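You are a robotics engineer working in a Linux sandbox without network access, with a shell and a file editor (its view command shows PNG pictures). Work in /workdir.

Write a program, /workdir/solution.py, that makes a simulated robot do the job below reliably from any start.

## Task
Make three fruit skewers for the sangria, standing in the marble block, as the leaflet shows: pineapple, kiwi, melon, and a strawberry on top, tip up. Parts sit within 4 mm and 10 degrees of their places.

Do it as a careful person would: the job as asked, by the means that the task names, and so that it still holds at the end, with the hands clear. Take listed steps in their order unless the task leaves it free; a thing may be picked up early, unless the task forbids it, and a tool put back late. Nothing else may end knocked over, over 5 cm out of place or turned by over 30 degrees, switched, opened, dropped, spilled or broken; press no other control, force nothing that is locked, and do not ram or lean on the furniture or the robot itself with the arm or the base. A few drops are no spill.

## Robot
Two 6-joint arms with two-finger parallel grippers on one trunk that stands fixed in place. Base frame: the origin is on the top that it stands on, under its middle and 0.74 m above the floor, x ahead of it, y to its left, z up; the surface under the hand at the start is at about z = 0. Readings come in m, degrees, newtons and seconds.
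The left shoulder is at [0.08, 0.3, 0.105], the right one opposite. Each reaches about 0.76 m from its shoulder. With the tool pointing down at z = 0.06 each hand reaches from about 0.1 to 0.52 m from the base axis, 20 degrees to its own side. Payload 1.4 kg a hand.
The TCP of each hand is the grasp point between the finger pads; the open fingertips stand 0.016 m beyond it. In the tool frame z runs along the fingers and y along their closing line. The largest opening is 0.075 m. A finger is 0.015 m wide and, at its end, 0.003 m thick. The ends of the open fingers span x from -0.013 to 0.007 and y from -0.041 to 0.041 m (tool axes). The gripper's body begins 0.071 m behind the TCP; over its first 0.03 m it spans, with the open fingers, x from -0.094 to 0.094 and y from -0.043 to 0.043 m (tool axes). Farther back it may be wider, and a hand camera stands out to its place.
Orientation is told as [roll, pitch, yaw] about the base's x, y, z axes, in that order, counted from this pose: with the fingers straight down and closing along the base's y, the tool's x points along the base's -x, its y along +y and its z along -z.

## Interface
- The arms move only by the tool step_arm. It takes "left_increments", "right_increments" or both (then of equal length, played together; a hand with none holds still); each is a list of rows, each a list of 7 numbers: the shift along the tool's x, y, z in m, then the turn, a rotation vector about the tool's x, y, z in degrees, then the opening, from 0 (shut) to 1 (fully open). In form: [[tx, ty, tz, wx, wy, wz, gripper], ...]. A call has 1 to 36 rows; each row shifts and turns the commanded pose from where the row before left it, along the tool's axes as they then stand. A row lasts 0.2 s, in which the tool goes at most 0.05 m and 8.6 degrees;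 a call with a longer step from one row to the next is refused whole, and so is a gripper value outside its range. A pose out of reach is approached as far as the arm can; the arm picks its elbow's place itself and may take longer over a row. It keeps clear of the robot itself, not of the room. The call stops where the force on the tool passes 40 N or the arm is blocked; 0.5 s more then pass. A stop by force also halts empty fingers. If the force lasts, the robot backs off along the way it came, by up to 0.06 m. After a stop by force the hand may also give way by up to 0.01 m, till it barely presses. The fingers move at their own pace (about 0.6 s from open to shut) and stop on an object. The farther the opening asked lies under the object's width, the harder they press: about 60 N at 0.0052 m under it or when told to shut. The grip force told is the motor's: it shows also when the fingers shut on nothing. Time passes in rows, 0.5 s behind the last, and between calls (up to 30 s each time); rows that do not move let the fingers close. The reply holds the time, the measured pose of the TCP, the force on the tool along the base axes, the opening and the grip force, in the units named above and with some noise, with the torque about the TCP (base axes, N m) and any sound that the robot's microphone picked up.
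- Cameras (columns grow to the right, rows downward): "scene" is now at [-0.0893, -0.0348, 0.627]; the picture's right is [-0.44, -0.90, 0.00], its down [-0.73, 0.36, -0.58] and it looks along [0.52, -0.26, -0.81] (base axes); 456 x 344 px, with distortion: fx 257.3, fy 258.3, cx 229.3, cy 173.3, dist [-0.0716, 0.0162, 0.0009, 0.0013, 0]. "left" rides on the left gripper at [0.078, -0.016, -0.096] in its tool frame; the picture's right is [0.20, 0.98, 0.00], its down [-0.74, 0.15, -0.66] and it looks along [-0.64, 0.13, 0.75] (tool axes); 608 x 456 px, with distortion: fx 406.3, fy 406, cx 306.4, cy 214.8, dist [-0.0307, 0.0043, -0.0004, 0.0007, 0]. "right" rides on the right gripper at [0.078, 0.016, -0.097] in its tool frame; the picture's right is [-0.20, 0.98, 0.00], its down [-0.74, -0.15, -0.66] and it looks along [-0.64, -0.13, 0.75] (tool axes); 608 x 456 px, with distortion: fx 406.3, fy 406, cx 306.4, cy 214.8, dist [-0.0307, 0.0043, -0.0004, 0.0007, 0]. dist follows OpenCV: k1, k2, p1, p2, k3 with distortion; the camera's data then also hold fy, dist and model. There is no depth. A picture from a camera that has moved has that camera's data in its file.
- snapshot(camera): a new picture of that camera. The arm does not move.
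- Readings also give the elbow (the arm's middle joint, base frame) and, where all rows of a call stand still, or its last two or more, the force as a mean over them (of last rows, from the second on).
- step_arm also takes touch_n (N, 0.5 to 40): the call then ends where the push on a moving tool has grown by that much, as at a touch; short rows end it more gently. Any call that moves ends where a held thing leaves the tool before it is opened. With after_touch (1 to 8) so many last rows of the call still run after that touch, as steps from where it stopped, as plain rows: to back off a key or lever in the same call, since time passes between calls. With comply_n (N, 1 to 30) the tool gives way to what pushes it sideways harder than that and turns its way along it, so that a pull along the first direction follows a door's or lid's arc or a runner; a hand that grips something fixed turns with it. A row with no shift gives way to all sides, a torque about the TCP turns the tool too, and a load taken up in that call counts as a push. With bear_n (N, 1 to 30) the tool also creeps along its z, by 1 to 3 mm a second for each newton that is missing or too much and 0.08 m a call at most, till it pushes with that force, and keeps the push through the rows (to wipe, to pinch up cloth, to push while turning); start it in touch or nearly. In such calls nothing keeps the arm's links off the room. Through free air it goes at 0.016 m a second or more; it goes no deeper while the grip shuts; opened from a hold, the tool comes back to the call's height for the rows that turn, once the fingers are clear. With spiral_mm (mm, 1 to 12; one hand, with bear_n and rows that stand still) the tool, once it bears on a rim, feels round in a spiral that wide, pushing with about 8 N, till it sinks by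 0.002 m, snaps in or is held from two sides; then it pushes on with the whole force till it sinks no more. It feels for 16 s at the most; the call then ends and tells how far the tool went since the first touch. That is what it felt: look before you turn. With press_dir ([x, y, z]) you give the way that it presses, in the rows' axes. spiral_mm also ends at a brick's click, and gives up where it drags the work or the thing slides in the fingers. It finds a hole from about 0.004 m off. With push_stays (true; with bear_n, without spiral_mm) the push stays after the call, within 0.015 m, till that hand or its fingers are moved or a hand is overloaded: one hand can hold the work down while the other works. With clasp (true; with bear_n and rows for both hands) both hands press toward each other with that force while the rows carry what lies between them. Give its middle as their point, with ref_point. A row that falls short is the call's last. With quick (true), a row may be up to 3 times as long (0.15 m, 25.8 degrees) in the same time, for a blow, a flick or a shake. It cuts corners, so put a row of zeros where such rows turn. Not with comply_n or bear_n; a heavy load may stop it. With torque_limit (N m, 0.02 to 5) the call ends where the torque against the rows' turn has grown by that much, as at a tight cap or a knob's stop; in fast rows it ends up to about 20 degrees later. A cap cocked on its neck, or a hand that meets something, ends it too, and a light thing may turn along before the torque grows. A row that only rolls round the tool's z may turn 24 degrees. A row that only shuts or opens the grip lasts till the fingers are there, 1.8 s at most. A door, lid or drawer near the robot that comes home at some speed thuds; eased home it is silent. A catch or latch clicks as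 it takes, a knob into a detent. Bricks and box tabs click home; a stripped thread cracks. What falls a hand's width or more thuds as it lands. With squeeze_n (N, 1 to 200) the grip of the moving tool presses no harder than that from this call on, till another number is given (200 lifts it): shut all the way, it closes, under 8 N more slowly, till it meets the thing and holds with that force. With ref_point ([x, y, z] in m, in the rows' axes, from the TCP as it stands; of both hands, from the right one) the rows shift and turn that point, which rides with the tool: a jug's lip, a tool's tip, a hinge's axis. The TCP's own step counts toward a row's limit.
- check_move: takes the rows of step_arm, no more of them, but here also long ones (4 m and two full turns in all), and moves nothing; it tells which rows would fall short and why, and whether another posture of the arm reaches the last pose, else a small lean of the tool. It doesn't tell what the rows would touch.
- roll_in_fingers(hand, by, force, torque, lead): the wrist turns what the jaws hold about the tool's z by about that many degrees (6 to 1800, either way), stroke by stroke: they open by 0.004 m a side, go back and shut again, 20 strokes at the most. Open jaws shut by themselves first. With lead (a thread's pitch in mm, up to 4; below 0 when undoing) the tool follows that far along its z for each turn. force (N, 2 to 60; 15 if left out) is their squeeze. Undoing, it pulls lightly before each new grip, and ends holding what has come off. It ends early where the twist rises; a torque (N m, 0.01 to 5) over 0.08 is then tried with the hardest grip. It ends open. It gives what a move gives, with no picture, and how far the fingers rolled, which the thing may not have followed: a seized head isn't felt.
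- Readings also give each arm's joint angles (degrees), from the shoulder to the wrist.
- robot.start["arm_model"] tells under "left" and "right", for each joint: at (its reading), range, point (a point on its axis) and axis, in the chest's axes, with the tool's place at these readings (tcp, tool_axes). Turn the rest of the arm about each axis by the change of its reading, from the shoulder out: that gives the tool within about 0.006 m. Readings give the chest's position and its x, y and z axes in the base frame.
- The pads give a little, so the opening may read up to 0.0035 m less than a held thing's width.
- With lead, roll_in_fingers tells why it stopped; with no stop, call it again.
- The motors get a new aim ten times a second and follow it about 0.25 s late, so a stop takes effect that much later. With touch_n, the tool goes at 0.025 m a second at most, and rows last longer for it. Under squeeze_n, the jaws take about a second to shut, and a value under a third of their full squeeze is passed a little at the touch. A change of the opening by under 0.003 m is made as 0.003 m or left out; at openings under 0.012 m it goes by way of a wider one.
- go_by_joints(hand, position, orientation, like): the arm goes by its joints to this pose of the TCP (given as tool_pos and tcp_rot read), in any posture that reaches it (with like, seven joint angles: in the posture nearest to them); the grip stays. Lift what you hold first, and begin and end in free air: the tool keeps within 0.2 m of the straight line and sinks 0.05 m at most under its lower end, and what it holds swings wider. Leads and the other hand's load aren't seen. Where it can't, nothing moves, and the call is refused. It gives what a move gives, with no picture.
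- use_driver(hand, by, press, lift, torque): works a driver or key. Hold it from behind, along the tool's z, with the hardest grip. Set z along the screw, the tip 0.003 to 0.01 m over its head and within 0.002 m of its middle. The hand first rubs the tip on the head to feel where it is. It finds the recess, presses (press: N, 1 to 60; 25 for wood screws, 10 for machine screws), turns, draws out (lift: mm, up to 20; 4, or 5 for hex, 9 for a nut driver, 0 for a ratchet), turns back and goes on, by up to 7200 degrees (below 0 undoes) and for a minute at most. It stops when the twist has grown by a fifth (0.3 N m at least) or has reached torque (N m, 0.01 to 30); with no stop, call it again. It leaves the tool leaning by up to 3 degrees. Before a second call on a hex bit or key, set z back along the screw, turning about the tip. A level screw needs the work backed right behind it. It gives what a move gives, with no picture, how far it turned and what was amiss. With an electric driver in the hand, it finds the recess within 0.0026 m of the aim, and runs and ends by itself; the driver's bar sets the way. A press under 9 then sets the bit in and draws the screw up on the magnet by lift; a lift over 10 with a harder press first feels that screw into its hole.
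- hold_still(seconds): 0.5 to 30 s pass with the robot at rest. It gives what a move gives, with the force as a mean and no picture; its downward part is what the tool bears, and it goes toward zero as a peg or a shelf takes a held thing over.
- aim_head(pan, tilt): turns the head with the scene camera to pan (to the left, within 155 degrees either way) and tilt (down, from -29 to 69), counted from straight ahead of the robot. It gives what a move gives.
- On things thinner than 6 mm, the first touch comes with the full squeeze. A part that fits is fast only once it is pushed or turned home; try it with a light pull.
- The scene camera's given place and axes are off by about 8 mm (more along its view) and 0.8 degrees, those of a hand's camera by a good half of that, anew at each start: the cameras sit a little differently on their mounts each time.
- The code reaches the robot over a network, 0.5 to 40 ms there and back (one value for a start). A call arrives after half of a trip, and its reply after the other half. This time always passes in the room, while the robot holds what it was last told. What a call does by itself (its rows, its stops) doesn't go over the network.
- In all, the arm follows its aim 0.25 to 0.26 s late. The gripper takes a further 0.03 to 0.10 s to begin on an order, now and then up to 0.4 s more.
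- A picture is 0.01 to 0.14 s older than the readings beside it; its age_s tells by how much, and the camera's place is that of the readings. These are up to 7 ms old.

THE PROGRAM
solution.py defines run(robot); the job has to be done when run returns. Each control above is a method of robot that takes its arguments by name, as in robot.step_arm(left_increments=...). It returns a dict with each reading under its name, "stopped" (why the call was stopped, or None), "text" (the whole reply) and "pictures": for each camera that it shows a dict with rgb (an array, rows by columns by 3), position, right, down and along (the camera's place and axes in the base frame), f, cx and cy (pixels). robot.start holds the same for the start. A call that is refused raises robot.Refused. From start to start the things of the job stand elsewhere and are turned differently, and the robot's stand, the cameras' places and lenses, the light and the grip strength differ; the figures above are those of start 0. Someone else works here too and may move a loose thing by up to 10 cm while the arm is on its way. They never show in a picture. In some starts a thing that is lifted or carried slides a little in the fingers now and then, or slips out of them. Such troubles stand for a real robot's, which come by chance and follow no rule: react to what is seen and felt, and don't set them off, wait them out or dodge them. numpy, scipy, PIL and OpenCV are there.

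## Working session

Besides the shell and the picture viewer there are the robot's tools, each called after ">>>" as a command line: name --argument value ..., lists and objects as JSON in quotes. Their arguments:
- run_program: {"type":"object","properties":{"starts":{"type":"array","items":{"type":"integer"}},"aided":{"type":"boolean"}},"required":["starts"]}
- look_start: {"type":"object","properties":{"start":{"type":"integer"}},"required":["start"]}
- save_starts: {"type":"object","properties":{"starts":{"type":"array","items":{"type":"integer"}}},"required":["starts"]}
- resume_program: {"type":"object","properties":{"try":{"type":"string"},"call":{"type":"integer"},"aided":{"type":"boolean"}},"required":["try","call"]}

Start 0 reads:
clock: 0.0
left_tool_pos: [0.3975, 0.2953, 0.1152]
left_tcp_rot: [-0.4, 0.8, 0.0]
left_ft_force: [-0.3, -0.5, 0.3]
left_ft_torque: [-0.02, -0.02, 0.01]
left_opening: 0.0749
left_grasp_force: 0.1
left_joint angles: [0.5, 25.3, 0.0, 76.0, 79.5, 89.6, 0.6]
left_elbow: [0.1929, 0.2991, 0.3439]
right_tool_pos: [0.188, -0.6227, 0.1218]
right_tcp_rot: [-0.3, -0.4, -0.3]
right_ft_force: [0.0, -0.8, 0.2]
right_ft_torque: [-0.01, 0.0, 0.02]
right_opening: 0.0749
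right_grasp_force: 0.0
right_joint angles: [-62.1, 20.4, 0.0, 81.1, 78.1, 89.8, -61.8]
right_elbow: [0.1132, -0.3991, 0.3519]
chest position: [-0.0001, -0.0, 0.105]
chest axes: [[1.0, 0.0, 0.0], [0.0, 1.0, 0.0], [0.0, 0.0, 1.0]]
head pan, tilt: [-26.2, 54.4]
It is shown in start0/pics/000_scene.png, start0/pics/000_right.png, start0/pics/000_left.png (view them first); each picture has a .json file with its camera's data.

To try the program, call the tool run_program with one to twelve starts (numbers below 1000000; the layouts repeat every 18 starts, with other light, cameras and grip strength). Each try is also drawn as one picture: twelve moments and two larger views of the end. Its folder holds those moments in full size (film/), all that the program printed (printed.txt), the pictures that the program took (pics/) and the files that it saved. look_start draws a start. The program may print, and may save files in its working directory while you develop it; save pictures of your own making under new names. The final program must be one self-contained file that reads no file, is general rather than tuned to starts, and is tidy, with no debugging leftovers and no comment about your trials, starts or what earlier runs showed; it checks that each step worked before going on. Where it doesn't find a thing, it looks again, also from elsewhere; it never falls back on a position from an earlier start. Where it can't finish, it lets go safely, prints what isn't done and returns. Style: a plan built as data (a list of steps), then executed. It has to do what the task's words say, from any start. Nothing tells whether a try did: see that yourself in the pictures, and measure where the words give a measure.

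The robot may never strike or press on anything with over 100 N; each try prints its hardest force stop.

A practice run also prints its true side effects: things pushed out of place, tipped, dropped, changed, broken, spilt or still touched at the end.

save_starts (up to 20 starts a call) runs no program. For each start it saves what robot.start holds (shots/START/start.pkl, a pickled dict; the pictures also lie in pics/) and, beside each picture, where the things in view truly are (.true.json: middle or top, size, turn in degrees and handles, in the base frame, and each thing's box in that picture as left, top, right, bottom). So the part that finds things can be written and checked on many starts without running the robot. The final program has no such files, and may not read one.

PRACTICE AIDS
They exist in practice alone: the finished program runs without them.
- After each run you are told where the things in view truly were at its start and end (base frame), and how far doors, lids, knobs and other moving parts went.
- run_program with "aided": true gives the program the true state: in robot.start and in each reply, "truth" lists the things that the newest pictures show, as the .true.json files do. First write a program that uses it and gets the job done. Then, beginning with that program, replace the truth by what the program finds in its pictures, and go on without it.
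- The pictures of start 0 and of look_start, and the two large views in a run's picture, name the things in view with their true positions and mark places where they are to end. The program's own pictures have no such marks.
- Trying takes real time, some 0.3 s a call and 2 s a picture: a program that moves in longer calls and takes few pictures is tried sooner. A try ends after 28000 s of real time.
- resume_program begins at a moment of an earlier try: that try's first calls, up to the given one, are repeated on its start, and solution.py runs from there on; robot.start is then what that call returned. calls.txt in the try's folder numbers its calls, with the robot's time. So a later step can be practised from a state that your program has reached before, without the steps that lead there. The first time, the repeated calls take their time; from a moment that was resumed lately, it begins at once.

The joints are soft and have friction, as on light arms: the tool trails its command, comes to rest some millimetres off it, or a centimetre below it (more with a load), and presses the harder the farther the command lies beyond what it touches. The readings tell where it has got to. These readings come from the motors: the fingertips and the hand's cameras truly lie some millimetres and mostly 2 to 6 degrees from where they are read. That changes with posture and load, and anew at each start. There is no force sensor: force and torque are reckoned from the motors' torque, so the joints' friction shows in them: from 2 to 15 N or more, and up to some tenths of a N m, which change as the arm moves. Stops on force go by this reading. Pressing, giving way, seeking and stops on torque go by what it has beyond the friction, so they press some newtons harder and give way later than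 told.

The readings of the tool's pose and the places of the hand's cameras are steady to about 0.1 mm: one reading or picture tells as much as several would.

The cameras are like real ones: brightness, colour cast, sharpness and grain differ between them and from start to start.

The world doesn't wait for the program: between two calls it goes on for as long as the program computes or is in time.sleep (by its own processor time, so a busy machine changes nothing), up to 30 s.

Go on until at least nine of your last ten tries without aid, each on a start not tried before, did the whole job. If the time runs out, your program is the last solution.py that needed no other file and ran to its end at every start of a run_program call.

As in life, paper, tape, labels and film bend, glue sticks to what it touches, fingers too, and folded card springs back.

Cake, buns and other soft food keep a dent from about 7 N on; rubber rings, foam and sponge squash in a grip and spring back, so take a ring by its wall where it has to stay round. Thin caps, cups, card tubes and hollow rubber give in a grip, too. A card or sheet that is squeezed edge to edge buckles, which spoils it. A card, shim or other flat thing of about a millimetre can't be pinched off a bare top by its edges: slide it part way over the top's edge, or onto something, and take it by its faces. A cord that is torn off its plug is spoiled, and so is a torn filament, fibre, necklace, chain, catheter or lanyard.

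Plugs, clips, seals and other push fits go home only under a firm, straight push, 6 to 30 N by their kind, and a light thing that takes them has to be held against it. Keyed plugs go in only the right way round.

```bash
cd /workdir; ls -laR . | head -60; nproc; free -g; python3 -c "import sys,cv2,scipy,numpy;print(sys.version,cv2.__version__,scipy.__version__,numpy.__version__)"; for f in start0/pics/*.json; do echo $f; cat $f; echo; done
```

```text
.:
total 16
drwxr-xr-x  4 agent agent 4096 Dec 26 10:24 .
drwxr-xr-x 22 root  root  4096 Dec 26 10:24 ..
drwxr-xr-x  2 agent agent 4096 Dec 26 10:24 pics
drwxr-xr-x  3 agent agent 4096 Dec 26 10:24 start0

./pics:
total 8
drwxr-xr-x 2 agent agent 4096 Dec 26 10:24 .
drwxr-xr-x 4 agent agent 4096 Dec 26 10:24 ..

./start0:
total 12
drwxr-xr-x 3 agent agent 4096 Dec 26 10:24 .
drwxr-xr-x 4 agent agent 4096 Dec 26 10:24 ..
drwxr-xr-x 2 agent agent 4096 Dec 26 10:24 pics

./start0/pics:
total 988
drwxr-xr-x 2 agent agent   4096 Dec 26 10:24 .
drwxr-xr-x 3 agent agent   4096 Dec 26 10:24 ..
-rw-r--r-- 1 agent agent    276 Jan  1  1970 000_left.json
-rw-r--r-- 1 agent agent 364867 Jan  1  1970 000_left.png
-rw-r--r-- 1 agent agent    279 Jan  1  1970 000_right.json
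-rw-r--r-- 1 agent agent 361939 Jan  1  1970 000_right.png
-rw-r--r-- 1 agent agent    278 Jan  1  1970 000_scene.json
-rw-r--r-- 1 agent agent 255080 Jan  1  1970 000_scene.png
2
               total        used        free      shared  buff/cache   available
Mem:               3           0           3           0           0           3
Swap:              0           0           0
3.13.15 (main, Aug  5 2026, 12:25:43) [GCC 15.3.0] 4.12.0 1.16.1 2.3.5
start0/pics/000_left.json
{"position": [0.3199, 0.2804, 0.2127], "right": [-0.2047, 0.9788, -0.004], "down": [0.7481, 0.1591, 0.6443], "along": [0.6313, 0.1288, -0.7648], "f": 406.3, "cx": 306.4, "cy": 214.8, "fy": 406.0, "dist": [-0.0307, 0.0043, -0.0004, 0.0007, 0], "model": "radial", "age_s": 0.09}
start0/pics/000_right.json
{"position": [0.1095, -0.6055, 0.218], "right": [0.2063, 0.9785, -0.0052], "down": [0.7345, -0.1513, 0.6616], "along": [0.6466, -0.1403, -0.7499], "f": 406.3, "cx": 306.4, "cy": 214.8, "fy": 406.0, "dist": [-0.0307, 0.0043, -0.0004, 0.0007, 0], "model": "radial", "age_s": 0.102}
start0/pics/000_scene.json
{"position": [-0.0893, -0.0348, 0.627], "right": [-0.4416, -0.8972, 0.0], "down": [-0.7292, 0.3589, -0.5827], "along": [0.5228, -0.2573, -0.8127], "f": 257.3, "cx": 229.3, "cy": 173.3, "fy": 258.3, "dist": [-0.0716, 0.0162, 0.0009, 0.0013, 0], "model": "radial", "age_s": 0.107}
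```

View /workdir/start0/pics/000_scene.png

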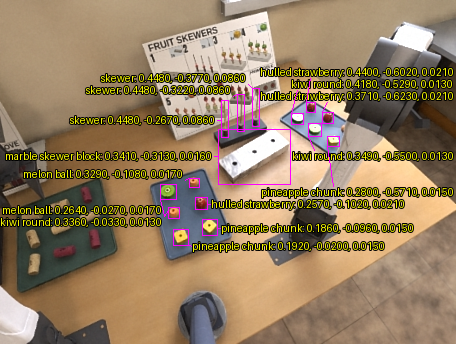

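View /workdir/start0/pics/000_right.png

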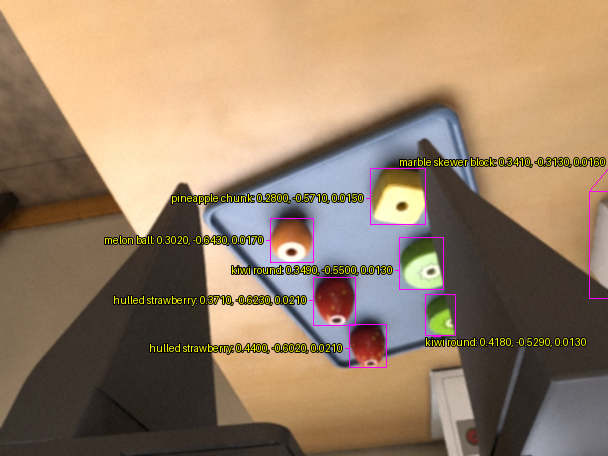

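View /workdir/start0/pics/000_left.png

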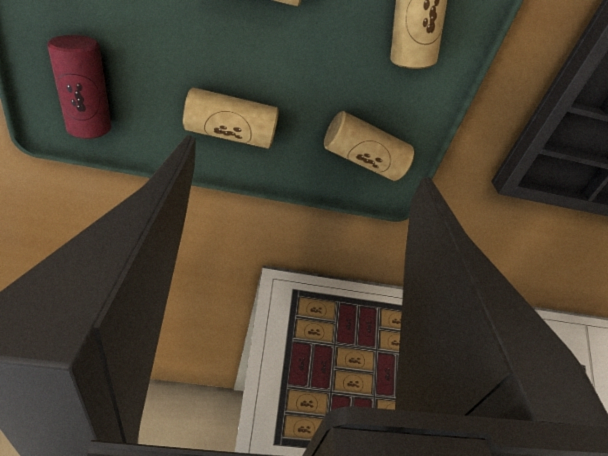

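>>> save_starts --starts '[0,1,2,3,4,5,6,7,8,9,10,11,12,13,14,15,16,17]'

```text
shots/0: start.pkl, pics/000_scene.true.json, pics/000_right.true.json, pics/000_left.true.json
shots/1: start.pkl, pics/000_scene.true.json, pics/000_right.true.json, pics/000_left.true.json
shots/2: start.pkl, pics/000_scene.true.json, pics/000_right.true.json, pics/000_left.true.json
shots/3: start.pkl, pics/000_scene.true.json, pics/000_right.true.json, pics/000_left.true.json
shots/4: start.pkl, pics/000_scene.true.json, pics/000_right.true.json, pics/000_left.true.json
shots/5: start.pkl, pics/000_scene.true.json, pics/000_right.true.json, pics/000_left.true.json
shots/6: start.pkl, pics/000_scene.true.json, pics/000_right.true.json, pics/000_left.true.json
shots/7: start.pkl, pics/000_scene.true.json, pics/000_right.true.json, pics/000_left.true.json
shots/8: start.pkl, pics/000_scene.true.json, pics/000_right.true.json, pics/000_left.true.json
shots/9: start.pkl, pics/000_scene.true.json, pics/000_right.true.json, pics/000_left.true.json
shots/10: start.pkl, pics/000_scene.true.json, pics/000_right.true.json, pics/000_left.true.json
shots/11: start.pkl, pics/000_scene.true.json, pics/000_right.true.json, pics/000_left.true.json
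shots/12: start.pkl, pics/000_scene.true.json, pics/000_right.true.json, pics/000_left.true.json
shots/13: start.pkl, pics/000_scene.true.json, pics/000_right.true.json, pics/000_left.true.json
shots/14: start.pkl, pics/000_scene.true.json, pics/000_right.true.json, pics/000_left.true.json
shots/15: start.pkl, pics/000_scene.true.json, pics/000_right.true.json, pics/000_left.true.json
shots/16: start.pkl, pics/000_scene.true.json, pics/000_right.true.json, pics/000_left.true.json
shots/17: start.pkl, pics/000_scene.true.json, pics/000_right.true.json, pics/000_left.true.json
```

>>> look_start --start 1

```text
clock: 0.0
left_tool_pos: [0.396, 0.2948, 0.1142]
left_tcp_rot: [-0.5, 1.1, 0.0]
left_ft_force: [0.7, -0.3, 0.1]
left_ft_torque: [-0.02, 0.0, -0.01]
left_opening: 0.075
left_grasp_force: 0.0
left_joint angles: [0.5, 25.3, 0.0, 76.2, 79.6, 89.5, 0.6]
left_elbow: [0.1929, 0.299, 0.3442]
right_tool_pos: [0.1909, -0.6283, 0.1226]
right_tcp_rot: [-1.2, -0.8, -0.3]
right_ft_force: [0.1, -0.6, 0.1]
right_ft_torque: [-0.01, -0.03, 0.02]
right_opening: 0.075
right_grasp_force: 0.0
right_joint angles: [-62.0, 20.9, 0.0, 80.2, 77.5, 89.8, -61.8]
right_elbow: [0.1132, -0.4011, 0.352]
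chest position: [-0.0, -0.0002, 0.105]
chest axes: [[1.0, 0.0, 0.0], [0.0, 1.0, 0.0], [0.0, 0.0, 1.0]]
head pan, tilt: [-43.0, 50.7]
pictures: runs/002_start1/pics/000_scene.png, runs/002_start1/pics/000_right.png, runs/002_start1/pics/000_left.png
```

```bash
cd /workdir; cat shots/0/pics/000_scene.true.json; echo; python3 -c "
import pickle
d=pickle.load(open('shots/0/start.pkl','rb'))
for k,v in d.items():
    if k=='pictures':
        for c,p in v.items(): print(c,{a:(b if a!='rgb' else b.shape) for a,b in p.items()})
    else: print(k,repr(v))
"; ls -R runs shots/0
```

```text
{"time_s": 0.0, "things": [{"name": "marble skewer block", "centre": [0.341, -0.313, 0.016], "size": [0.22, 0.076, 0.032], "yaw": 100.0, "tilt": 0, "foot_top_z": [0.0, 0.032], "box": [218, 129, 290, 184]}, {"name": "skewer", "centre": [0.448, -0.267, 0.086], "size": [0.022, 0.022, 0.16], "yaw": -90.0, "tilt": 0, "foot_top_z": [0.006, 0.166], "box": [221, 100, 228, 137]}, {"name": "pineapple chunk", "centre": [0.192, -0.02, 0.015], "size": [0.029, 0.029, 0.019], "yaw": 92.0, "tilt": 0, "foot_top_z": [0.005, 0.024], "box": [173, 229, 188, 245]}, {"name": "kiwi round", "centre": [0.349, -0.55, 0.013], "size": [0.04, 0.04, 0.016], "yaw": 97.0, "tilt": 0, "foot_top_z": [0.005, 0.021], "box": [308, 123, 321, 136]}, {"name": "melon ball", "centre": [0.329, -0.108, 0.017], "size": [0.029, 0.029, 0.023], "yaw": 58.0, "tilt": 0, "foot_top_z": [0.005, 0.028], "box": [189, 178, 199, 187]}, {"name": "hulled strawberry", "centre": [0.371, -0.623, 0.021], "size": [0.033, 0.033, 0.032], "yaw": 63.0, "tilt": 0, "foot_top_z": [0.005, 0.037], "box": [322, 112, 333, 123]}, {"name": "skewer", "centre": [0.448, -0.322, 0.086], "size": [0.022, 0.022, 0.16], "yaw": -90.0, "tilt": 0, "foot_top_z": [0.006, 0.166], "box":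 [237, 94, 244, 131]}, {"name": "pineapple chunk", "centre": [0.186, -0.096, 0.015], "size": [0.029, 0.029, 0.019], "yaw": 24.0, "tilt": 0, "foot_top_z": [0.005, 0.024], "box": [202, 219, 217, 235]}, {"name": "kiwi round", "centre": [0.418, -0.529, 0.013], "size": [0.04, 0.04, 0.016], "yaw": 29.0, "tilt": 0, "foot_top_z": [0.005, 0.021], "box": [291, 113, 303, 124]}, {"name": "melon ball", "centre": [0.264, -0.027, 0.017], "size": [0.029, 0.029, 0.023], "yaw": -10.0, "tilt": 0, "foot_top_z": [0.005, 0.028], "box": [168, 207, 179, 218]}, {"name": "hulled strawberry", "centre": [0.44, -0.602, 0.021], "size": [0.033, 0.033, 0.032], "yaw": -5.0, "tilt": 0, "foot_top_z": [0.005, 0.037], "box": [306, 102, 315, 112]}, {"name": "skewer", "centre": [0.448, -0.377, 0.086], "size": [0.022, 0.022, 0.16], "yaw": -90.0, "tilt": 0, "foot_top_z": [0.006, 0.166], "box": [252, 88, 259, 126]}, {"name": "pineapple chunk", "centre": [0.28, -0.571, 0.015], "size": [0.029, 0.029, 0.019], "yaw": -22.0, "tilt": 0, "foot_top_z": [0.005, 0.024], "box": [327, 136, 339, 146]}, {"name": "kiwi round", "centre": [0.336, -0.033, 0.013], "size": [0.04, 0.04, 0.016], "yaw": -61.0, "tilt": 0, "foot_top_z": [0.005, 0.021], "box": [160, 184, 176, 199]}, {"name": "melon ball", "centre": [0.302, -0.643, 0.017], "size": [0.029, 0.029, 0.023], "yaw": -56.0, "tilt": 0, "foot_top_z": [0.005, 0.028]}, {"name": "hulled strawberry", "centre": [0.257, -0.102, 0.021], "size": [0.033, 0.033, 0.032], "yaw": -95.0, "tilt": 0, "foot_top_z": [0.005, 0.037], "box": [195, 197, 207, 209]}]}
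stopped None
text 'clock: 0.0\nleft_tool_pos: [0.3975, 0.2953, 0.1152]\nleft_tcp_rot: [-0.4, 0.8, 0.0]\nleft_ft_force: [-0.3, -0.5, 0.3]\nleft_ft_torque: [-0.02, -0.02, 0.01]\nleft_opening: 0.0749\nleft_grasp_force: 0.1\nleft_joint angles: [0.5, 25.3, 0.0, 76.0, 79.5, 89.6, 0.6]\nleft_elbow: [0.1929, 0.2991, 0.3439]\nright_tool_pos: [0.188, -0.6227, 0.1218]\nright_tcp_rot: [-0.3, -0.4, -0.3]\nright_ft_force: [0.0, -0.8, 0.2]\nright_ft_torque: [-0.01, 0.0, 0.02]\nright_opening: 0.0749\nright_grasp_force: 0.0\nright_joint angles: [-62.1, 20.4, 0.0, 81.1, 78.1, 89.8, -61.8]\nright_elbow: [0.1132, -0.3991, 0.3519]\nchest position: [-0.0001, -0.0, 0.105]\nchest axes: [[1.0, 0.0, 0.0], [0.0, 1.0, 0.0], [0.0, 0.0, 1.0]]\nhead pan, tilt: [-26.2, 54.4]'
clock 0.0
left_tool_pos [0.3975, 0.2953, 0.1152]
left_tcp_rot [-0.4, 0.8, 0.0]
left_ft_force [-0.3, -0.5, 0.3]
left_ft_torque [-0.02, -0.02, 0.01]
left_opening 0.0749
left_grasp_force 0.1
left_joint angles [0.5, 25.3, 0.0, 76.0, 79.5, 89.6, 0.6]
left_elbow [0.1929, 0.2991, 0.3439]
right_tool_pos [0.188, -0.6227, 0.1218]
right_tcp_rot [-0.3, -0.4, -0.3]
right_ft_force [0.0, -0.8, 0.2]
right_ft_torque [-0.01, 0.0, 0.02]
right_opening 0.0749
right_grasp_force 0.0
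right_joint angles [-62.1, 20.4, 0.0, 81.1, 78.1, 89.8, -61.8]
right_elbow [0.1132, -0.3991, 0.3519]
chest position [-0.0001, -0.0, 0.105]
chest axes [[1.0, 0.0, 0.0], [0.0, 1.0, 0.0], [0.0, 0.0, 1.0]]
head pan, tilt [-26.2, 54.4]
scene {'position': array([-0.0893, -0.0348,  0.627 ]), 'right': array([-0.4416, -0.8972,  0.    ]), 'down': array([-0.7292,  0.3589, -0.5827]), 'along': array([ 0.5228, -0.2573, -0.8127]), 'f': 257.3, 'cx': 229.3, 'cy': 173.3, 'fy': 258.3, 'dist': array([-0.0716,  0.0162,  0.0009,  0.0013,  0.    ]), 'model': 'radial', 'age_s': 0.107, 'rgb': (344, 456, 3)}
right {'position': array([ 0.1095, -0.6055,  0.218 ]), 'right': array([ 0.2063,  0.9785, -0.0052]), 'down': array([ 0.7345, -0.1513,  0.6616]), 'along': array([ 0.6466, -0.1403, -0.7499]), 'f': 406.3, 'cx': 306.4, 'cy': 214.8, 'fy': 406.0, 'dist': array([-0.0307,  0.0043, -0.0004,  0.0007,  0.    ]), 'model': 'radial', 'age_s': 0.102, 'rgb': (456, 608, 3)}
left {'position': array([0.3199, 0.2804, 0.2127]), 'right': array([-0.2047,  0.9788, -0.004 ]), 'down': array([0.7481, 0.1591, 0.6443]), 'along': array([ 0.6313,  0.1288, -0.7648]), 'f': 406.3, 'cx': 306.4, 'cy': 214.8, 'fy': 406.0, 'dist': array([-0.0307,  0.0043, -0.0004,  0.0007,  0.    ]), 'model': 'radial', 'age_s': 0.09, 'rgb': (456, 608, 3)}
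arm_model {'left': {'at': [0.55, 25.27, 0.0, 75.98, 79.53, 89.61, 0.57], 'range': [[-148.0, 173.0], [-88.0, 118.0], [0.0, 0.0], [2.0, 175.0], [-88.0, 88.0], [2.0, 178.0], [-118.0, 118.0]], 'point': [[0.06, 0.3, -0.0409], [0.08, 0.2998, 0.0], [0.08, 0.2998, 0.0], [0.1927, 0.2987, 0.2388], [0.4447, 0.2963, 0.2498], [0.4832, 0.296, 0.1753], [0.4432, 0.2961, 0.1405]], 'axis': [[0.0, 0.0, -1.0], [0.0096, 1.0, 0.0], [0.0, 0.0, 0.0], [0.0096, 1.0, 0.0], [0.0096, 1.0, 0.0], [0.9999, -0.0096, -0.0138], [0.0138, 0.0066, 0.9999]], 'slides': [False, False, False, False, False, False, False], 'tcp': [0.3974, 0.2952, 0.0101], 'tool_axes': [[-0.9999, -0.0005, 0.0139], [-0.0005, 1.0, -0.0066], [-0.0138, -0.0066, -0.9999]]}, 'right': {'at': [-62.06, 20.42, 0.0, 81.08, 78.05, 89.83, -61.77], 'range': [[-148.0, 173.0], [-88.0, 118.0], [0.0, 0.0], [2.0, 175.0], [-88.0, 88.0], [2.0, 178.0], [-118.0, 118.0]], 'point': [[0.06, -0.3, -0.0409], [0.0694, -0.3177, 0.0], [0.0694, -0.3177, 0.0], [0.1125, -0.399, 0.2475], [0.2306, -0.6217, 0.2574], [0.2494, -0.6571, 0.1837], [0.2311, -0.6224, 0.1481]], 'axis': [[0.0, 0.0, 1.0], [0.8834, 0.4686, 0.0], [0.0, 0.0, 0.0], [0.8834, 0.4686, 0.0], [0.8834, 0.4686, 0.0], [-0.4686, 0.8834, -0.0079], [0.0063, -0.0056, -1.0]], 'slides': [False, False, False, False, False, False, False], 'tcp': [0.188, -0.6229, 0.0168], 'tool_axes': [[-1.0, 0.005, -0.0064], [0.005, 1.0, -0.0055], [0.0063, -0.0056, -1.0]]}}
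runs:
002_start1

runs/002_start1:
pics

runs/002_start1/pics:
000_left.json
000_left.png
000_right.json
000_right.png
000_scene.json
000_scene.png

shots/0:
pics
start.pkl

shots/0/pics:
000_left.json
000_left.png
000_left.true.json
000_right.json
000_right.png
000_right.true.json
000_scene.json
000_scene.png
000_scene.true.json
```

View /workdir/runs/002_start1/pics/000_scene.png

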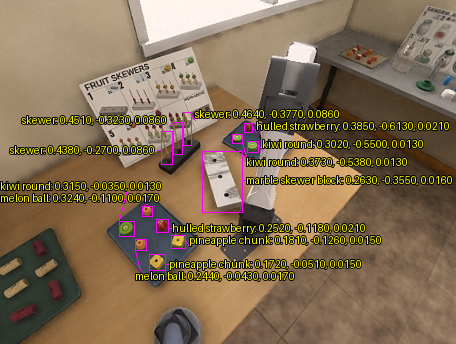

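```bash
cd /workdir; mkdir -p v; python3 -c "
import cv2,numpy as np,json
ims=[cv2.imread(f'shots/{i}/pics/000_scene.png') for i in range(18)]
for k in range(2):
    rows=[np.hstack(ims[k*9+r*3:k*9+r*3+3]) for r in range(3)]
    cv2.imwrite(f'v/all{k}.png',np.vstack(rows))
cv2.imwrite('v/s0.png',cv2.resize(ims[0][0:280,100:400],None,fx=4,fy=4,interpolation=cv2.INTER_CUBIC))
for i in range(18):
    t=json.load(open(f'shots/{i}/pics/000_scene.true.json'))['things']
    print(i)
    for th in t:
        if th['name'] in('marble skewer block','skewer') or th['name'] not in ('pineapple chunk','kiwi round','melon ball','hulled strawberry'): print('   ',th['name'],th['centre'],th['size'],th['yaw'],th['tilt'])
    print('   ',[(th['name'][:4],th['centre'][:2]) for th in t if th['name'] in ('pineapple chunk','kiwi round','melon ball','hulled strawberry')])
    print('   ',set((th['name'][:4],tuple(th['size'])) for th in t if th['name'] in ('pineapple chunk','kiwi round','melon ball','hulled strawberry')))
"
```

```text
0
    marble skewer block [0.341, -0.313, 0.016] [0.22, 0.076, 0.032] 100.0 0
    skewer [0.448, -0.267, 0.086] [0.022, 0.022, 0.16] -90.0 0
    skewer [0.448, -0.322, 0.086] [0.022, 0.022, 0.16] -90.0 0
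    skewer [0.448, -0.377, 0.086] [0.022, 0.022, 0.16] -90.0 0
    [('pine', [0.192, -0.02]), ('kiwi', [0.349, -0.55]), ('melo', [0.329, -0.108]), ('hull', [0.371, -0.623]), ('pine', [0.186, -0.096]), ('kiwi', [0.418, -0.529]), ('melo', [0.264, -0.027]), ('hull', [0.44, -0.602]), ('pine', [0.28, -0.571]), ('kiwi', [0.336, -0.033]), ('melo', [0.302, -0.643]), ('hull', [0.257, -0.102])]
    {('kiwi', (0.04, 0.04, 0.016)), ('hull', (0.033, 0.033, 0.032)), ('pine', (0.029, 0.029, 0.019)), ('melo', (0.029, 0.029, 0.023))}
1
    marble skewer block [0.263, -0.355, 0.016] [0.22, 0.076, 0.032] -26.0 0
    skewer [0.438, -0.27, 0.086] [0.022, 0.022, 0.16] -76.0 0
    skewer [0.451, -0.323, 0.086] [0.022, 0.022, 0.16] -76.0 0
    skewer [0.464, -0.377, 0.086] [0.022, 0.022, 0.16] -76.0 0
    [('pine', [0.172, -0.051]), ('kiwi', [0.302, -0.55]), ('melo', [0.324, -0.11]), ('hull', [0.314, -0.625]), ('pine', [0.181, -0.126]), ('kiwi', [0.373, -0.538]), ('melo', [0.244, -0.043]), ('hull', [0.385, -0.613]), ('pine', [0.231, -0.562]), ('kiwi', [0.315, -0.035]), ('melo', [0.243, -0.637]), ('hull', [0.252, -0.118])]
    {('kiwi', (0.04, 0.04, 0.016)), ('hull', (0.033, 0.033, 0.032)), ('pine', (0.029, 0.029, 0.019)), ('melo', (0.029, 0.029, 0.023))}
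2
    marble skewer block [0.24, -0.337, 0.016] [0.22, 0.076, 0.032] 13.0 0
    skewer [0.454, -0.174, 0.086] [0.022, 0.022, 0.16] -105.0 0
    skewer [0.439, -0.227, 0.086] [0.022, 0.022, 0.16] -105.0 0
    skewer [0.425, -0.28, 0.086] [0.022, 0.022, 0.16] -105.0 0
    [('pine', [0.169, -0.118]), ('kiwi', [0.338, -0.509]), ('melo', [0.309, -0.199]), ('hull', [0.303, -0.577]), ('pine', [0.165, -0.193]), ('kiwi', [0.402, -0.542]), ('melo', [0.24, -0.121]), ('hull', [0.368, -0.61]), ('pine', [0.274, -0.477]), ('kiwi', [0.312, -0.124]), ('melo', [0.239, -0.544]), ('hull', [0.237, -0.196])]
    {('kiwi', (0.04, 0.04, 0.016)), ('hull', (0.033, 0.033, 0.032)), ('pine', (0.029, 0.029, 0.019)), ('melo', (0.029, 0.029, 0.023))}
3
    marble skewer block [0.188, -0.065, 0.016] [0.22, 0.076, 0.032] 141.0 0
    skewer [0.388, -0.024, 0.086] [0.022, 0.022, 0.16] -87.0 0
    skewer [0.392, -0.079, 0.086] [0.022, 0.022, 0.16] -87.0 0
    skewer [0.395, -0.133, 0.086] [0.022, 0.022, 0.16] -87.0 0
    [('pine', [0.226, 0.298]), ('kiwi', [0.324, -0.26]), ('melo', [0.319, 0.164]), ('hull', [0.338, -0.334]), ('pine', [0.191, 0.23]), ('kiwi', [0.395, -0.247]), ('melo', [0.29, 0.265]), ('hull', [0.409, -0.322]), ('pine', [0.253, -0.272]), ('kiwi', [0.354, 0.232]), ('melo', [0.267, -0.347]), ('hull', [0.255, 0.197])]
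    {('kiwi', (0.04, 0.04, 0.016)), ('hull', (0.033, 0.033, 0.032)), ('pine', (0.029, 0.029, 0.019)), ('melo', (0.029, 0.029, 0.023))}
4
    marble skewer block [0.237, -0.28, 0.016] [0.22, 0.076, 0.032] 163.0 0
    skewer [0.448, -0.308, 0.086] [0.022, 0.022, 0.16] -101.0 1
    skewer [0.438, -0.363, 0.086] [0.022, 0.022, 0.16] -101.0 0
    skewer [0.427, -0.417, 0.086] [0.022, 0.022, 0.16] -101.0 0
    pale cork [0.427, 0.26, 0.016] [0.022, 0.022, 0.046] -2.0 90
    [('pine', [0.19, -0.039]), ('kiwi', [0.261, -0.554]), ('melo', [0.349, -0.078]), ('hull', [0.279, -0.627]), ('pine', [0.209, -0.113]), ('melo', [0.26, -0.022]), ('hull', [0.349, -0.61]), ('pine', [0.191, -0.571]), ('kiwi', [0.33, -0.004]), ('melo', [0.209, -0.644]), ('hull', [0.279, -0.095])]
    {('kiwi', (0.04, 0.04, 0.016)), ('hull', (0.033, 0.033, 0.032)), ('pine', (0.029, 0.029, 0.019)), ('melo', (0.029, 0.029, 0.023))}
5
    marble skewer block [0.295, -0.37, 0.016] [0.22, 0.076, 0.032] -157.0 0
    skewer [0.458, -0.309, 0.086] [0.022, 0.022, 0.16] -89.0 0
    skewer [0.459, -0.364, 0.086] [0.022, 0.022, 0.16] -89.0 0
    skewer [0.461, -0.419, 0.086] [0.022, 0.022, 0.16] -89.0 0
    [('pine', [0.313, -0.066]), ('kiwi', [0.237, -0.53]), ('melo', [0.451, -0.153]), ('hull', [0.247, -0.606]), ('pine', [0.307, -0.142]), ('kiwi', [0.308, -0.521]), ('melo', [0.385, -0.072]), ('hull', [0.318, -0.596]), ('pine', [0.166, -0.54]), ('kiwi', [0.457, -0.077]), ('melo', [0.176, -0.615]), ('hull', [0.379, -0.148])]
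    {('kiwi', (0.04, 0.04, 0.016)), ('hull', (0.033, 0.033, 0.032)), ('pine', (0.029, 0.029, 0.019)), ('melo', (0.029, 0.029, 0.023))}
6
    marble skewer block [0.233, -0.297, 0.016] [0.22, 0.076, 0.032] 173.0 0
    skewer [0.41, -0.273, 0.086] [0.022, 0.022, 0.16] -79.0 0
    skewer [0.42, -0.327, 0.086] [0.022, 0.022, 0.16] -79.0 0
    skewer [0.431, -0.381, 0.086] [0.022, 0.022, 0.16] -79.0 0
    [('pine', [0.169, -0.013]), ('kiwi', [0.297, -0.536]), ('melo', [0.304, -0.105]), ('hull', [0.298, -0.612]), ('pine', [0.161, -0.088]), ('kiwi', [0.369, -0.535]), ('melo', [0.241, -0.021]), ('hull', [0.37, -0.611]), ('pine', [0.225, -0.538]), ('kiwi', [0.312, -0.029]), ('melo', [0.226, -0.613]), ('hull', [0.232, -0.096])]
    {('kiwi', (0.04, 0.04, 0.016)), ('hull', (0.033, 0.033, 0.032)), ('pine', (0.029, 0.029, 0.019)), ('melo', (0.029, 0.029, 0.023))}
7
    marble skewer block [0.28, -0.369, 0.016] [0.22, 0.076, 0.032] 156.0 0
    skewer [0.454, -0.291, 0.086] [0.022, 0.022, 0.16] -94.0 0
    skewer [0.451, -0.346, 0.086] [0.022, 0.022, 0.16] -94.0 0
    skewer [0.447, -0.401, 0.086] [0.022, 0.022, 0.16] -94.0 0
    [('pine', [0.25, -0.115]), ('kiwi', [0.296, -0.546]), ('melo', [0.402, -0.172]), ('hull', [0.306, -0.621]), ('pine', [0.26, -0.191]), ('kiwi', [0.367, -0.537]), ('melo', [0.321, -0.106]), ('hull', [0.377, -0.612]), ('pine', [0.224, -0.556]), ('kiwi', [0.393, -0.097]), ('melo', [0.234, -0.631]), ('hull', [0.331, -0.181])]
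    {('kiwi', (0.04, 0.04, 0.016)), ('hull', (0.033, 0.033, 0.032)), ('pine', (0.029, 0.029, 0.019)), ('melo', (0.029, 0.029, 0.023))}
8
    marble skewer block [0.266, -0.315, 0.016] [0.22, 0.076, 0.032] -47.0 0
    skewer [0.444, -0.277, 0.086] [0.022, 0.022, 0.16] -78.0 0
    skewer [0.454, -0.331, 0.086] [0.022, 0.022, 0.16] -77.0 0
    skewer [0.466, -0.385, 0.086] [0.022, 0.022, 0.16] -78.0 0
    [('pine', [0.314, -0.057]), ('kiwi', [0.269, -0.511]), ('melo', [0.465, -0.116]), ('hull', [0.278, -0.586]), ('pine', [0.322, -0.132]), ('kiwi', [0.341, -0.503]), ('melo', [0.385, -0.049]), ('hull', [0.349, -0.578]), ('pine', [0.198, -0.519]), ('kiwi', [0.457, -0.041]), ('melo', [0.206, -0.595]), ('hull', [0.394, -0.124])]
    {('kiwi', (0.04, 0.04, 0.016)), ('hull', (0.033, 0.033, 0.032)), ('pine', (0.029, 0.029, 0.019)), ('melo', (0.029, 0.029, 0.023))}
9
    marble skewer block [0.275, -0.04, 0.016] [0.22, 0.076, 0.032] 174.0 0
    skewer [0.463, 0.034, 0.086] [0.022, 0.022, 0.16] -92.0 0
    skewer [0.46, -0.021, 0.086] [0.022, 0.022, 0.16] -92.0 0
    skewer [0.458, -0.076, 0.086] [0.022, 0.022, 0.16] -92.0 0
    [('pine', [0.227, 0.254]), ('kiwi', [0.241, -0.248]), ('melo', [0.39, 0.26]), ('hull', [0.248, -0.324]), ('pine', [0.265, 0.188]), ('kiwi', [0.313, -0.242]), ('melo', [0.29, 0.29]), ('hull', [0.319, -0.318]), ('pine', [0.169, -0.255]), ('kiwi', [0.352, 0.326]), ('melo', [0.176, -0.331]), ('hull', [0.328, 0.224])]
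    {('kiwi', (0.04, 0.04, 0.016)), ('hull', (0.033, 0.033, 0.032)), ('pine', (0.029, 0.029, 0.019)), ('melo', (0.029, 0.029, 0.023))}
10
    marble skewer block [0.248, -0.325, 0.016] [0.22, 0.076, 0.032] -134.0 0
    skewer [0.455, -0.28, 0.086] [0.022, 0.022, 0.16] -81.0 0
    skewer [0.463, -0.335, 0.086] [0.022, 0.022, 0.16] -82.0 0
    skewer [0.471, -0.39, 0.086] [0.022, 0.022, 0.16] -82.0 0
    [('pine', [0.274, -0.022]), ('kiwi', [0.383, -0.54]), ('melo', [0.411, -0.109]), ('hull', [0.373, -0.615]), ('pine', [0.268, -0.098]), ('kiwi', [0.455, -0.549]), ('melo', [0.345, -0.028]), ('hull', [0.445, -0.624]), ('pine', [0.312, -0.53]), ('kiwi', [0.417, -0.033]), ('melo', [0.302, -0.606]), ('hull', [0.34, -0.104])]
    {('kiwi', (0.04, 0.04, 0.016)), ('hull', (0.033, 0.033, 0.032)), ('pine', (0.029, 0.029, 0.019)), ('melo', (0.029, 0.029, 0.023))}
11
    marble skewer block [0.277, -0.34, 0.016] [0.22, 0.076, 0.032] 8.0 0
    skewer [0.444, -0.299, 0.086] [0.022, 0.022, 0.16] -80.0 0
    skewer [0.453, -0.353, 0.086] [0.022, 0.022, 0.16] -80.0 0
    skewer [0.463, -0.407, 0.086] [0.022, 0.022, 0.16] -80.0 0
    [('pine', [0.181, -0.111]), ('kiwi', [0.365, -0.528]), ('melo', [0.343, -0.126]), ('hull', [0.367, -0.604]), ('pine', [0.21, -0.181]), ('kiwi', [0.437, -0.526]), ('melo', [0.248, -0.083]), ('hull', [0.439, -0.602]), ('pine', [0.293, -0.53]), ('kiwi', [0.314, -0.055]), ('melo', [0.295, -0.606]), ('hull', [0.277, -0.153])]
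    {('kiwi', (0.04, 0.04, 0.016)), ('hull', (0.033, 0.033, 0.032)), ('pine', (0.029, 0.029, 0.019)), ('melo', (0.029, 0.029, 0.023))}
12
    marble skewer block [0.204, -0.046, 0.016] [0.22, 0.076, 0.032] -33.0 0
    skewer [0.367, -0.057, 0.086] [0.022, 0.022, 0.16] -83.0 0
    skewer [0.374, -0.112, 0.086] [0.022, 0.022, 0.16] -83.0 0
    skewer [0.38, -0.167, 0.086] [0.022, 0.022, 0.16] -83.0 0
    [('pine', [0.202, 0.202]), ('kiwi', [0.337, -0.27]), ('melo', [0.365, 0.203]), ('hull', [0.338, -0.346]), ('pine', [0.238, 0.135]), ('kiwi', [0.409, -0.269]), ('melo', [0.266, 0.236]), ('hull', [0.41, -0.345]), ('pine', [0.265, -0.27]), ('kiwi', [0.329, 0.27]), ('melo', [0.266, -0.346]), ('hull', [0.302, 0.169])]
    {('kiwi', (0.04, 0.04, 0.016)), ('hull', (0.033, 0.033, 0.032)), ('pine', (0.029, 0.029, 0.019)), ('melo', (0.029, 0.029, 0.023))}
13
    marble skewer block [0.265, -0.296, 0.016] [0.22, 0.076, 0.032] -51.0 0
    skewer [0.423, -0.256, 0.086] [0.022, 0.022, 0.16] -77.0 0
    skewer [0.435, -0.309, 0.086] [0.022, 0.022, 0.16] -77.0 0
    skewer [0.447, -0.363, 0.086] [0.022, 0.022, 0.16] -77.0 0
    [('pine', [0.227, -0.008]), ('kiwi', [0.323, -0.538]), ('melo', [0.352, -0.112]), ('hull', [0.348, -0.61]), ('pine', [0.212, -0.082]), ('kiwi', [0.391, -0.515]), ('melo', [0.298, -0.023]), ('hull', [0.416, -0.586]), ('pine', [0.255, -0.562]), ('kiwi', [0.368, -0.038]), ('melo', [0.28, -0.634]), ('hull', [0.282, -0.097])]
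    {('kiwi', (0.04, 0.04, 0.016)), ('hull', (0.033, 0.033, 0.032)), ('pine', (0.029, 0.029, 0.019)), ('melo', (0.029, 0.029, 0.023))}
14
    marble skewer block [0.299, 0.183, 0.016] [0.22, 0.076, 0.032] 178.0 0
    skewer [0.487, 0.174, 0.086] [0.022, 0.022, 0.16] -96.0 0
    skewer [0.482, 0.12, 0.086] [0.022, 0.022, 0.16] -96.0 0
    skewer [0.476, 0.065, 0.086] [0.022, 0.022, 0.16] -96.0 0
    fruit plate [0.284, 0.377, 0.006] [0.17, 0.235, 0.011] -67.0 0
    fruit plate [0.375, -0.158, 0.006] [0.17, 0.235, 0.011] -81.0 0
    [('kiwi', [0.37, -0.12]), ('melo', [0.366, 0.37]), ('hull', [0.381, -0.196]), ('pine', [0.233, 0.314]), ('kiwi', [0.441, -0.11]), ('hull', [0.452, -0.185]), ('pine', [0.298, -0.131]), ('kiwi', [0.336, 0.44]), ('melo', [0.31, -0.206]), ('hull', [0.299, 0.342])]
    {('kiwi', (0.04, 0.04, 0.016)), ('hull', (0.033, 0.033, 0.032)), ('pine', (0.029, 0.029, 0.019)), ('melo', (0.029, 0.029, 0.023))}
15
    marble skewer block [0.237, -0.244, 0.016] [0.22, 0.076, 0.032] 154.0 0
    skewer [0.454, -0.102, 0.086] [0.022, 0.022, 0.16] -105.0 0
    skewer [0.44, -0.155, 0.086] [0.022, 0.022, 0.16] -105.0 0
    skewer [0.426, -0.208, 0.086] [0.022, 0.022, 0.16] -105.0 0
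    pale cork [0.427, 0.31, 0.016] [0.022, 0.022, 0.046] -2.0 90
    [('pine', [0.167, -0.009]), ('kiwi', [0.275, -0.493]), ('melo', [0.31, -0.086]), ('hull', [0.255, -0.567]), ('pine', [0.166, -0.085]), ('melo', [0.239, -0.01]), ('hull', [0.324, -0.585]), ('pine', [0.205, -0.475]), ('kiwi', [0.311, -0.01]), ('melo', [0.185, -0.548]), ('hull', [0.238, -0.086])]
    {('kiwi', (0.04, 0.04, 0.016)), ('hull', (0.033, 0.033, 0.032)), ('pine', (0.029, 0.029, 0.019)), ('melo', (0.029, 0.029, 0.023))}
16
    marble skewer block [0.239, -0.235, 0.016] [0.22, 0.076, 0.032] -179.0 0
    skewer [0.441, -0.22, 0.086] [0.022, 0.022, 0.16] -88.0 0
    skewer [0.446, -0.287, 0.086] [0.022, 0.022, 0.16] -89.0 10
    skewer [0.444, -0.33, 0.086] [0.022, 0.022, 0.16] -88.0 0
    [('pine', [0.231, -0.01]), ('kiwi', [0.263, -0.42]), ('melo', [0.378, -0.082]), ('hull', [0.236, -0.492]), ('pine', [0.234, -0.086]), ('kiwi', [0.33, -0.445]), ('melo', [0.303, -0.008]), ('hull', [0.304, -0.516]), ('pine', [0.195, -0.395]), ('kiwi', [0.375, -0.006]), ('melo', [0.169, -0.467]), ('hull', [0.306, -0.084])]
    {('kiwi', (0.04, 0.04, 0.016)), ('hull', (0.033, 0.033, 0.032)), ('pine', (0.029, 0.029, 0.019)), ('melo', (0.029, 0.029, 0.023))}
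17
    marble skewer block [0.234, -0.405, 0.016] [0.22, 0.076, 0.032] 179.0 0
    skewer [0.44, -0.291, 0.086] [0.022, 0.022, 0.16] -83.0 0
    skewer [0.447, -0.345, 0.086] [0.022, 0.022, 0.16] -83.0 0
    skewer [0.454, -0.4, 0.086] [0.022, 0.022, 0.16] -83.0 0
    [('pine', [0.331, -0.066]), ('kiwi', [0.36, -0.527]), ('melo', [0.469, -0.152]), ('hull', [0.361, -0.603]), ('pine', [0.326, -0.142]), ('kiwi', [0.432, -0.526]), ('melo', [0.403, -0.071]), ('hull', [0.433, -0.602]), ('pine', [0.288, -0.528]), ('kiwi', [0.475, -0.077]), ('melo', [0.289, -0.604]), ('hull', [0.398, -0.147])]
    {('kiwi', (0.04, 0.04, 0.016)), ('hull', (0.033, 0.033, 0.032)), ('pine', (0.029, 0.029, 0.019)), ('melo', (0.029, 0.029, 0.023))}
```

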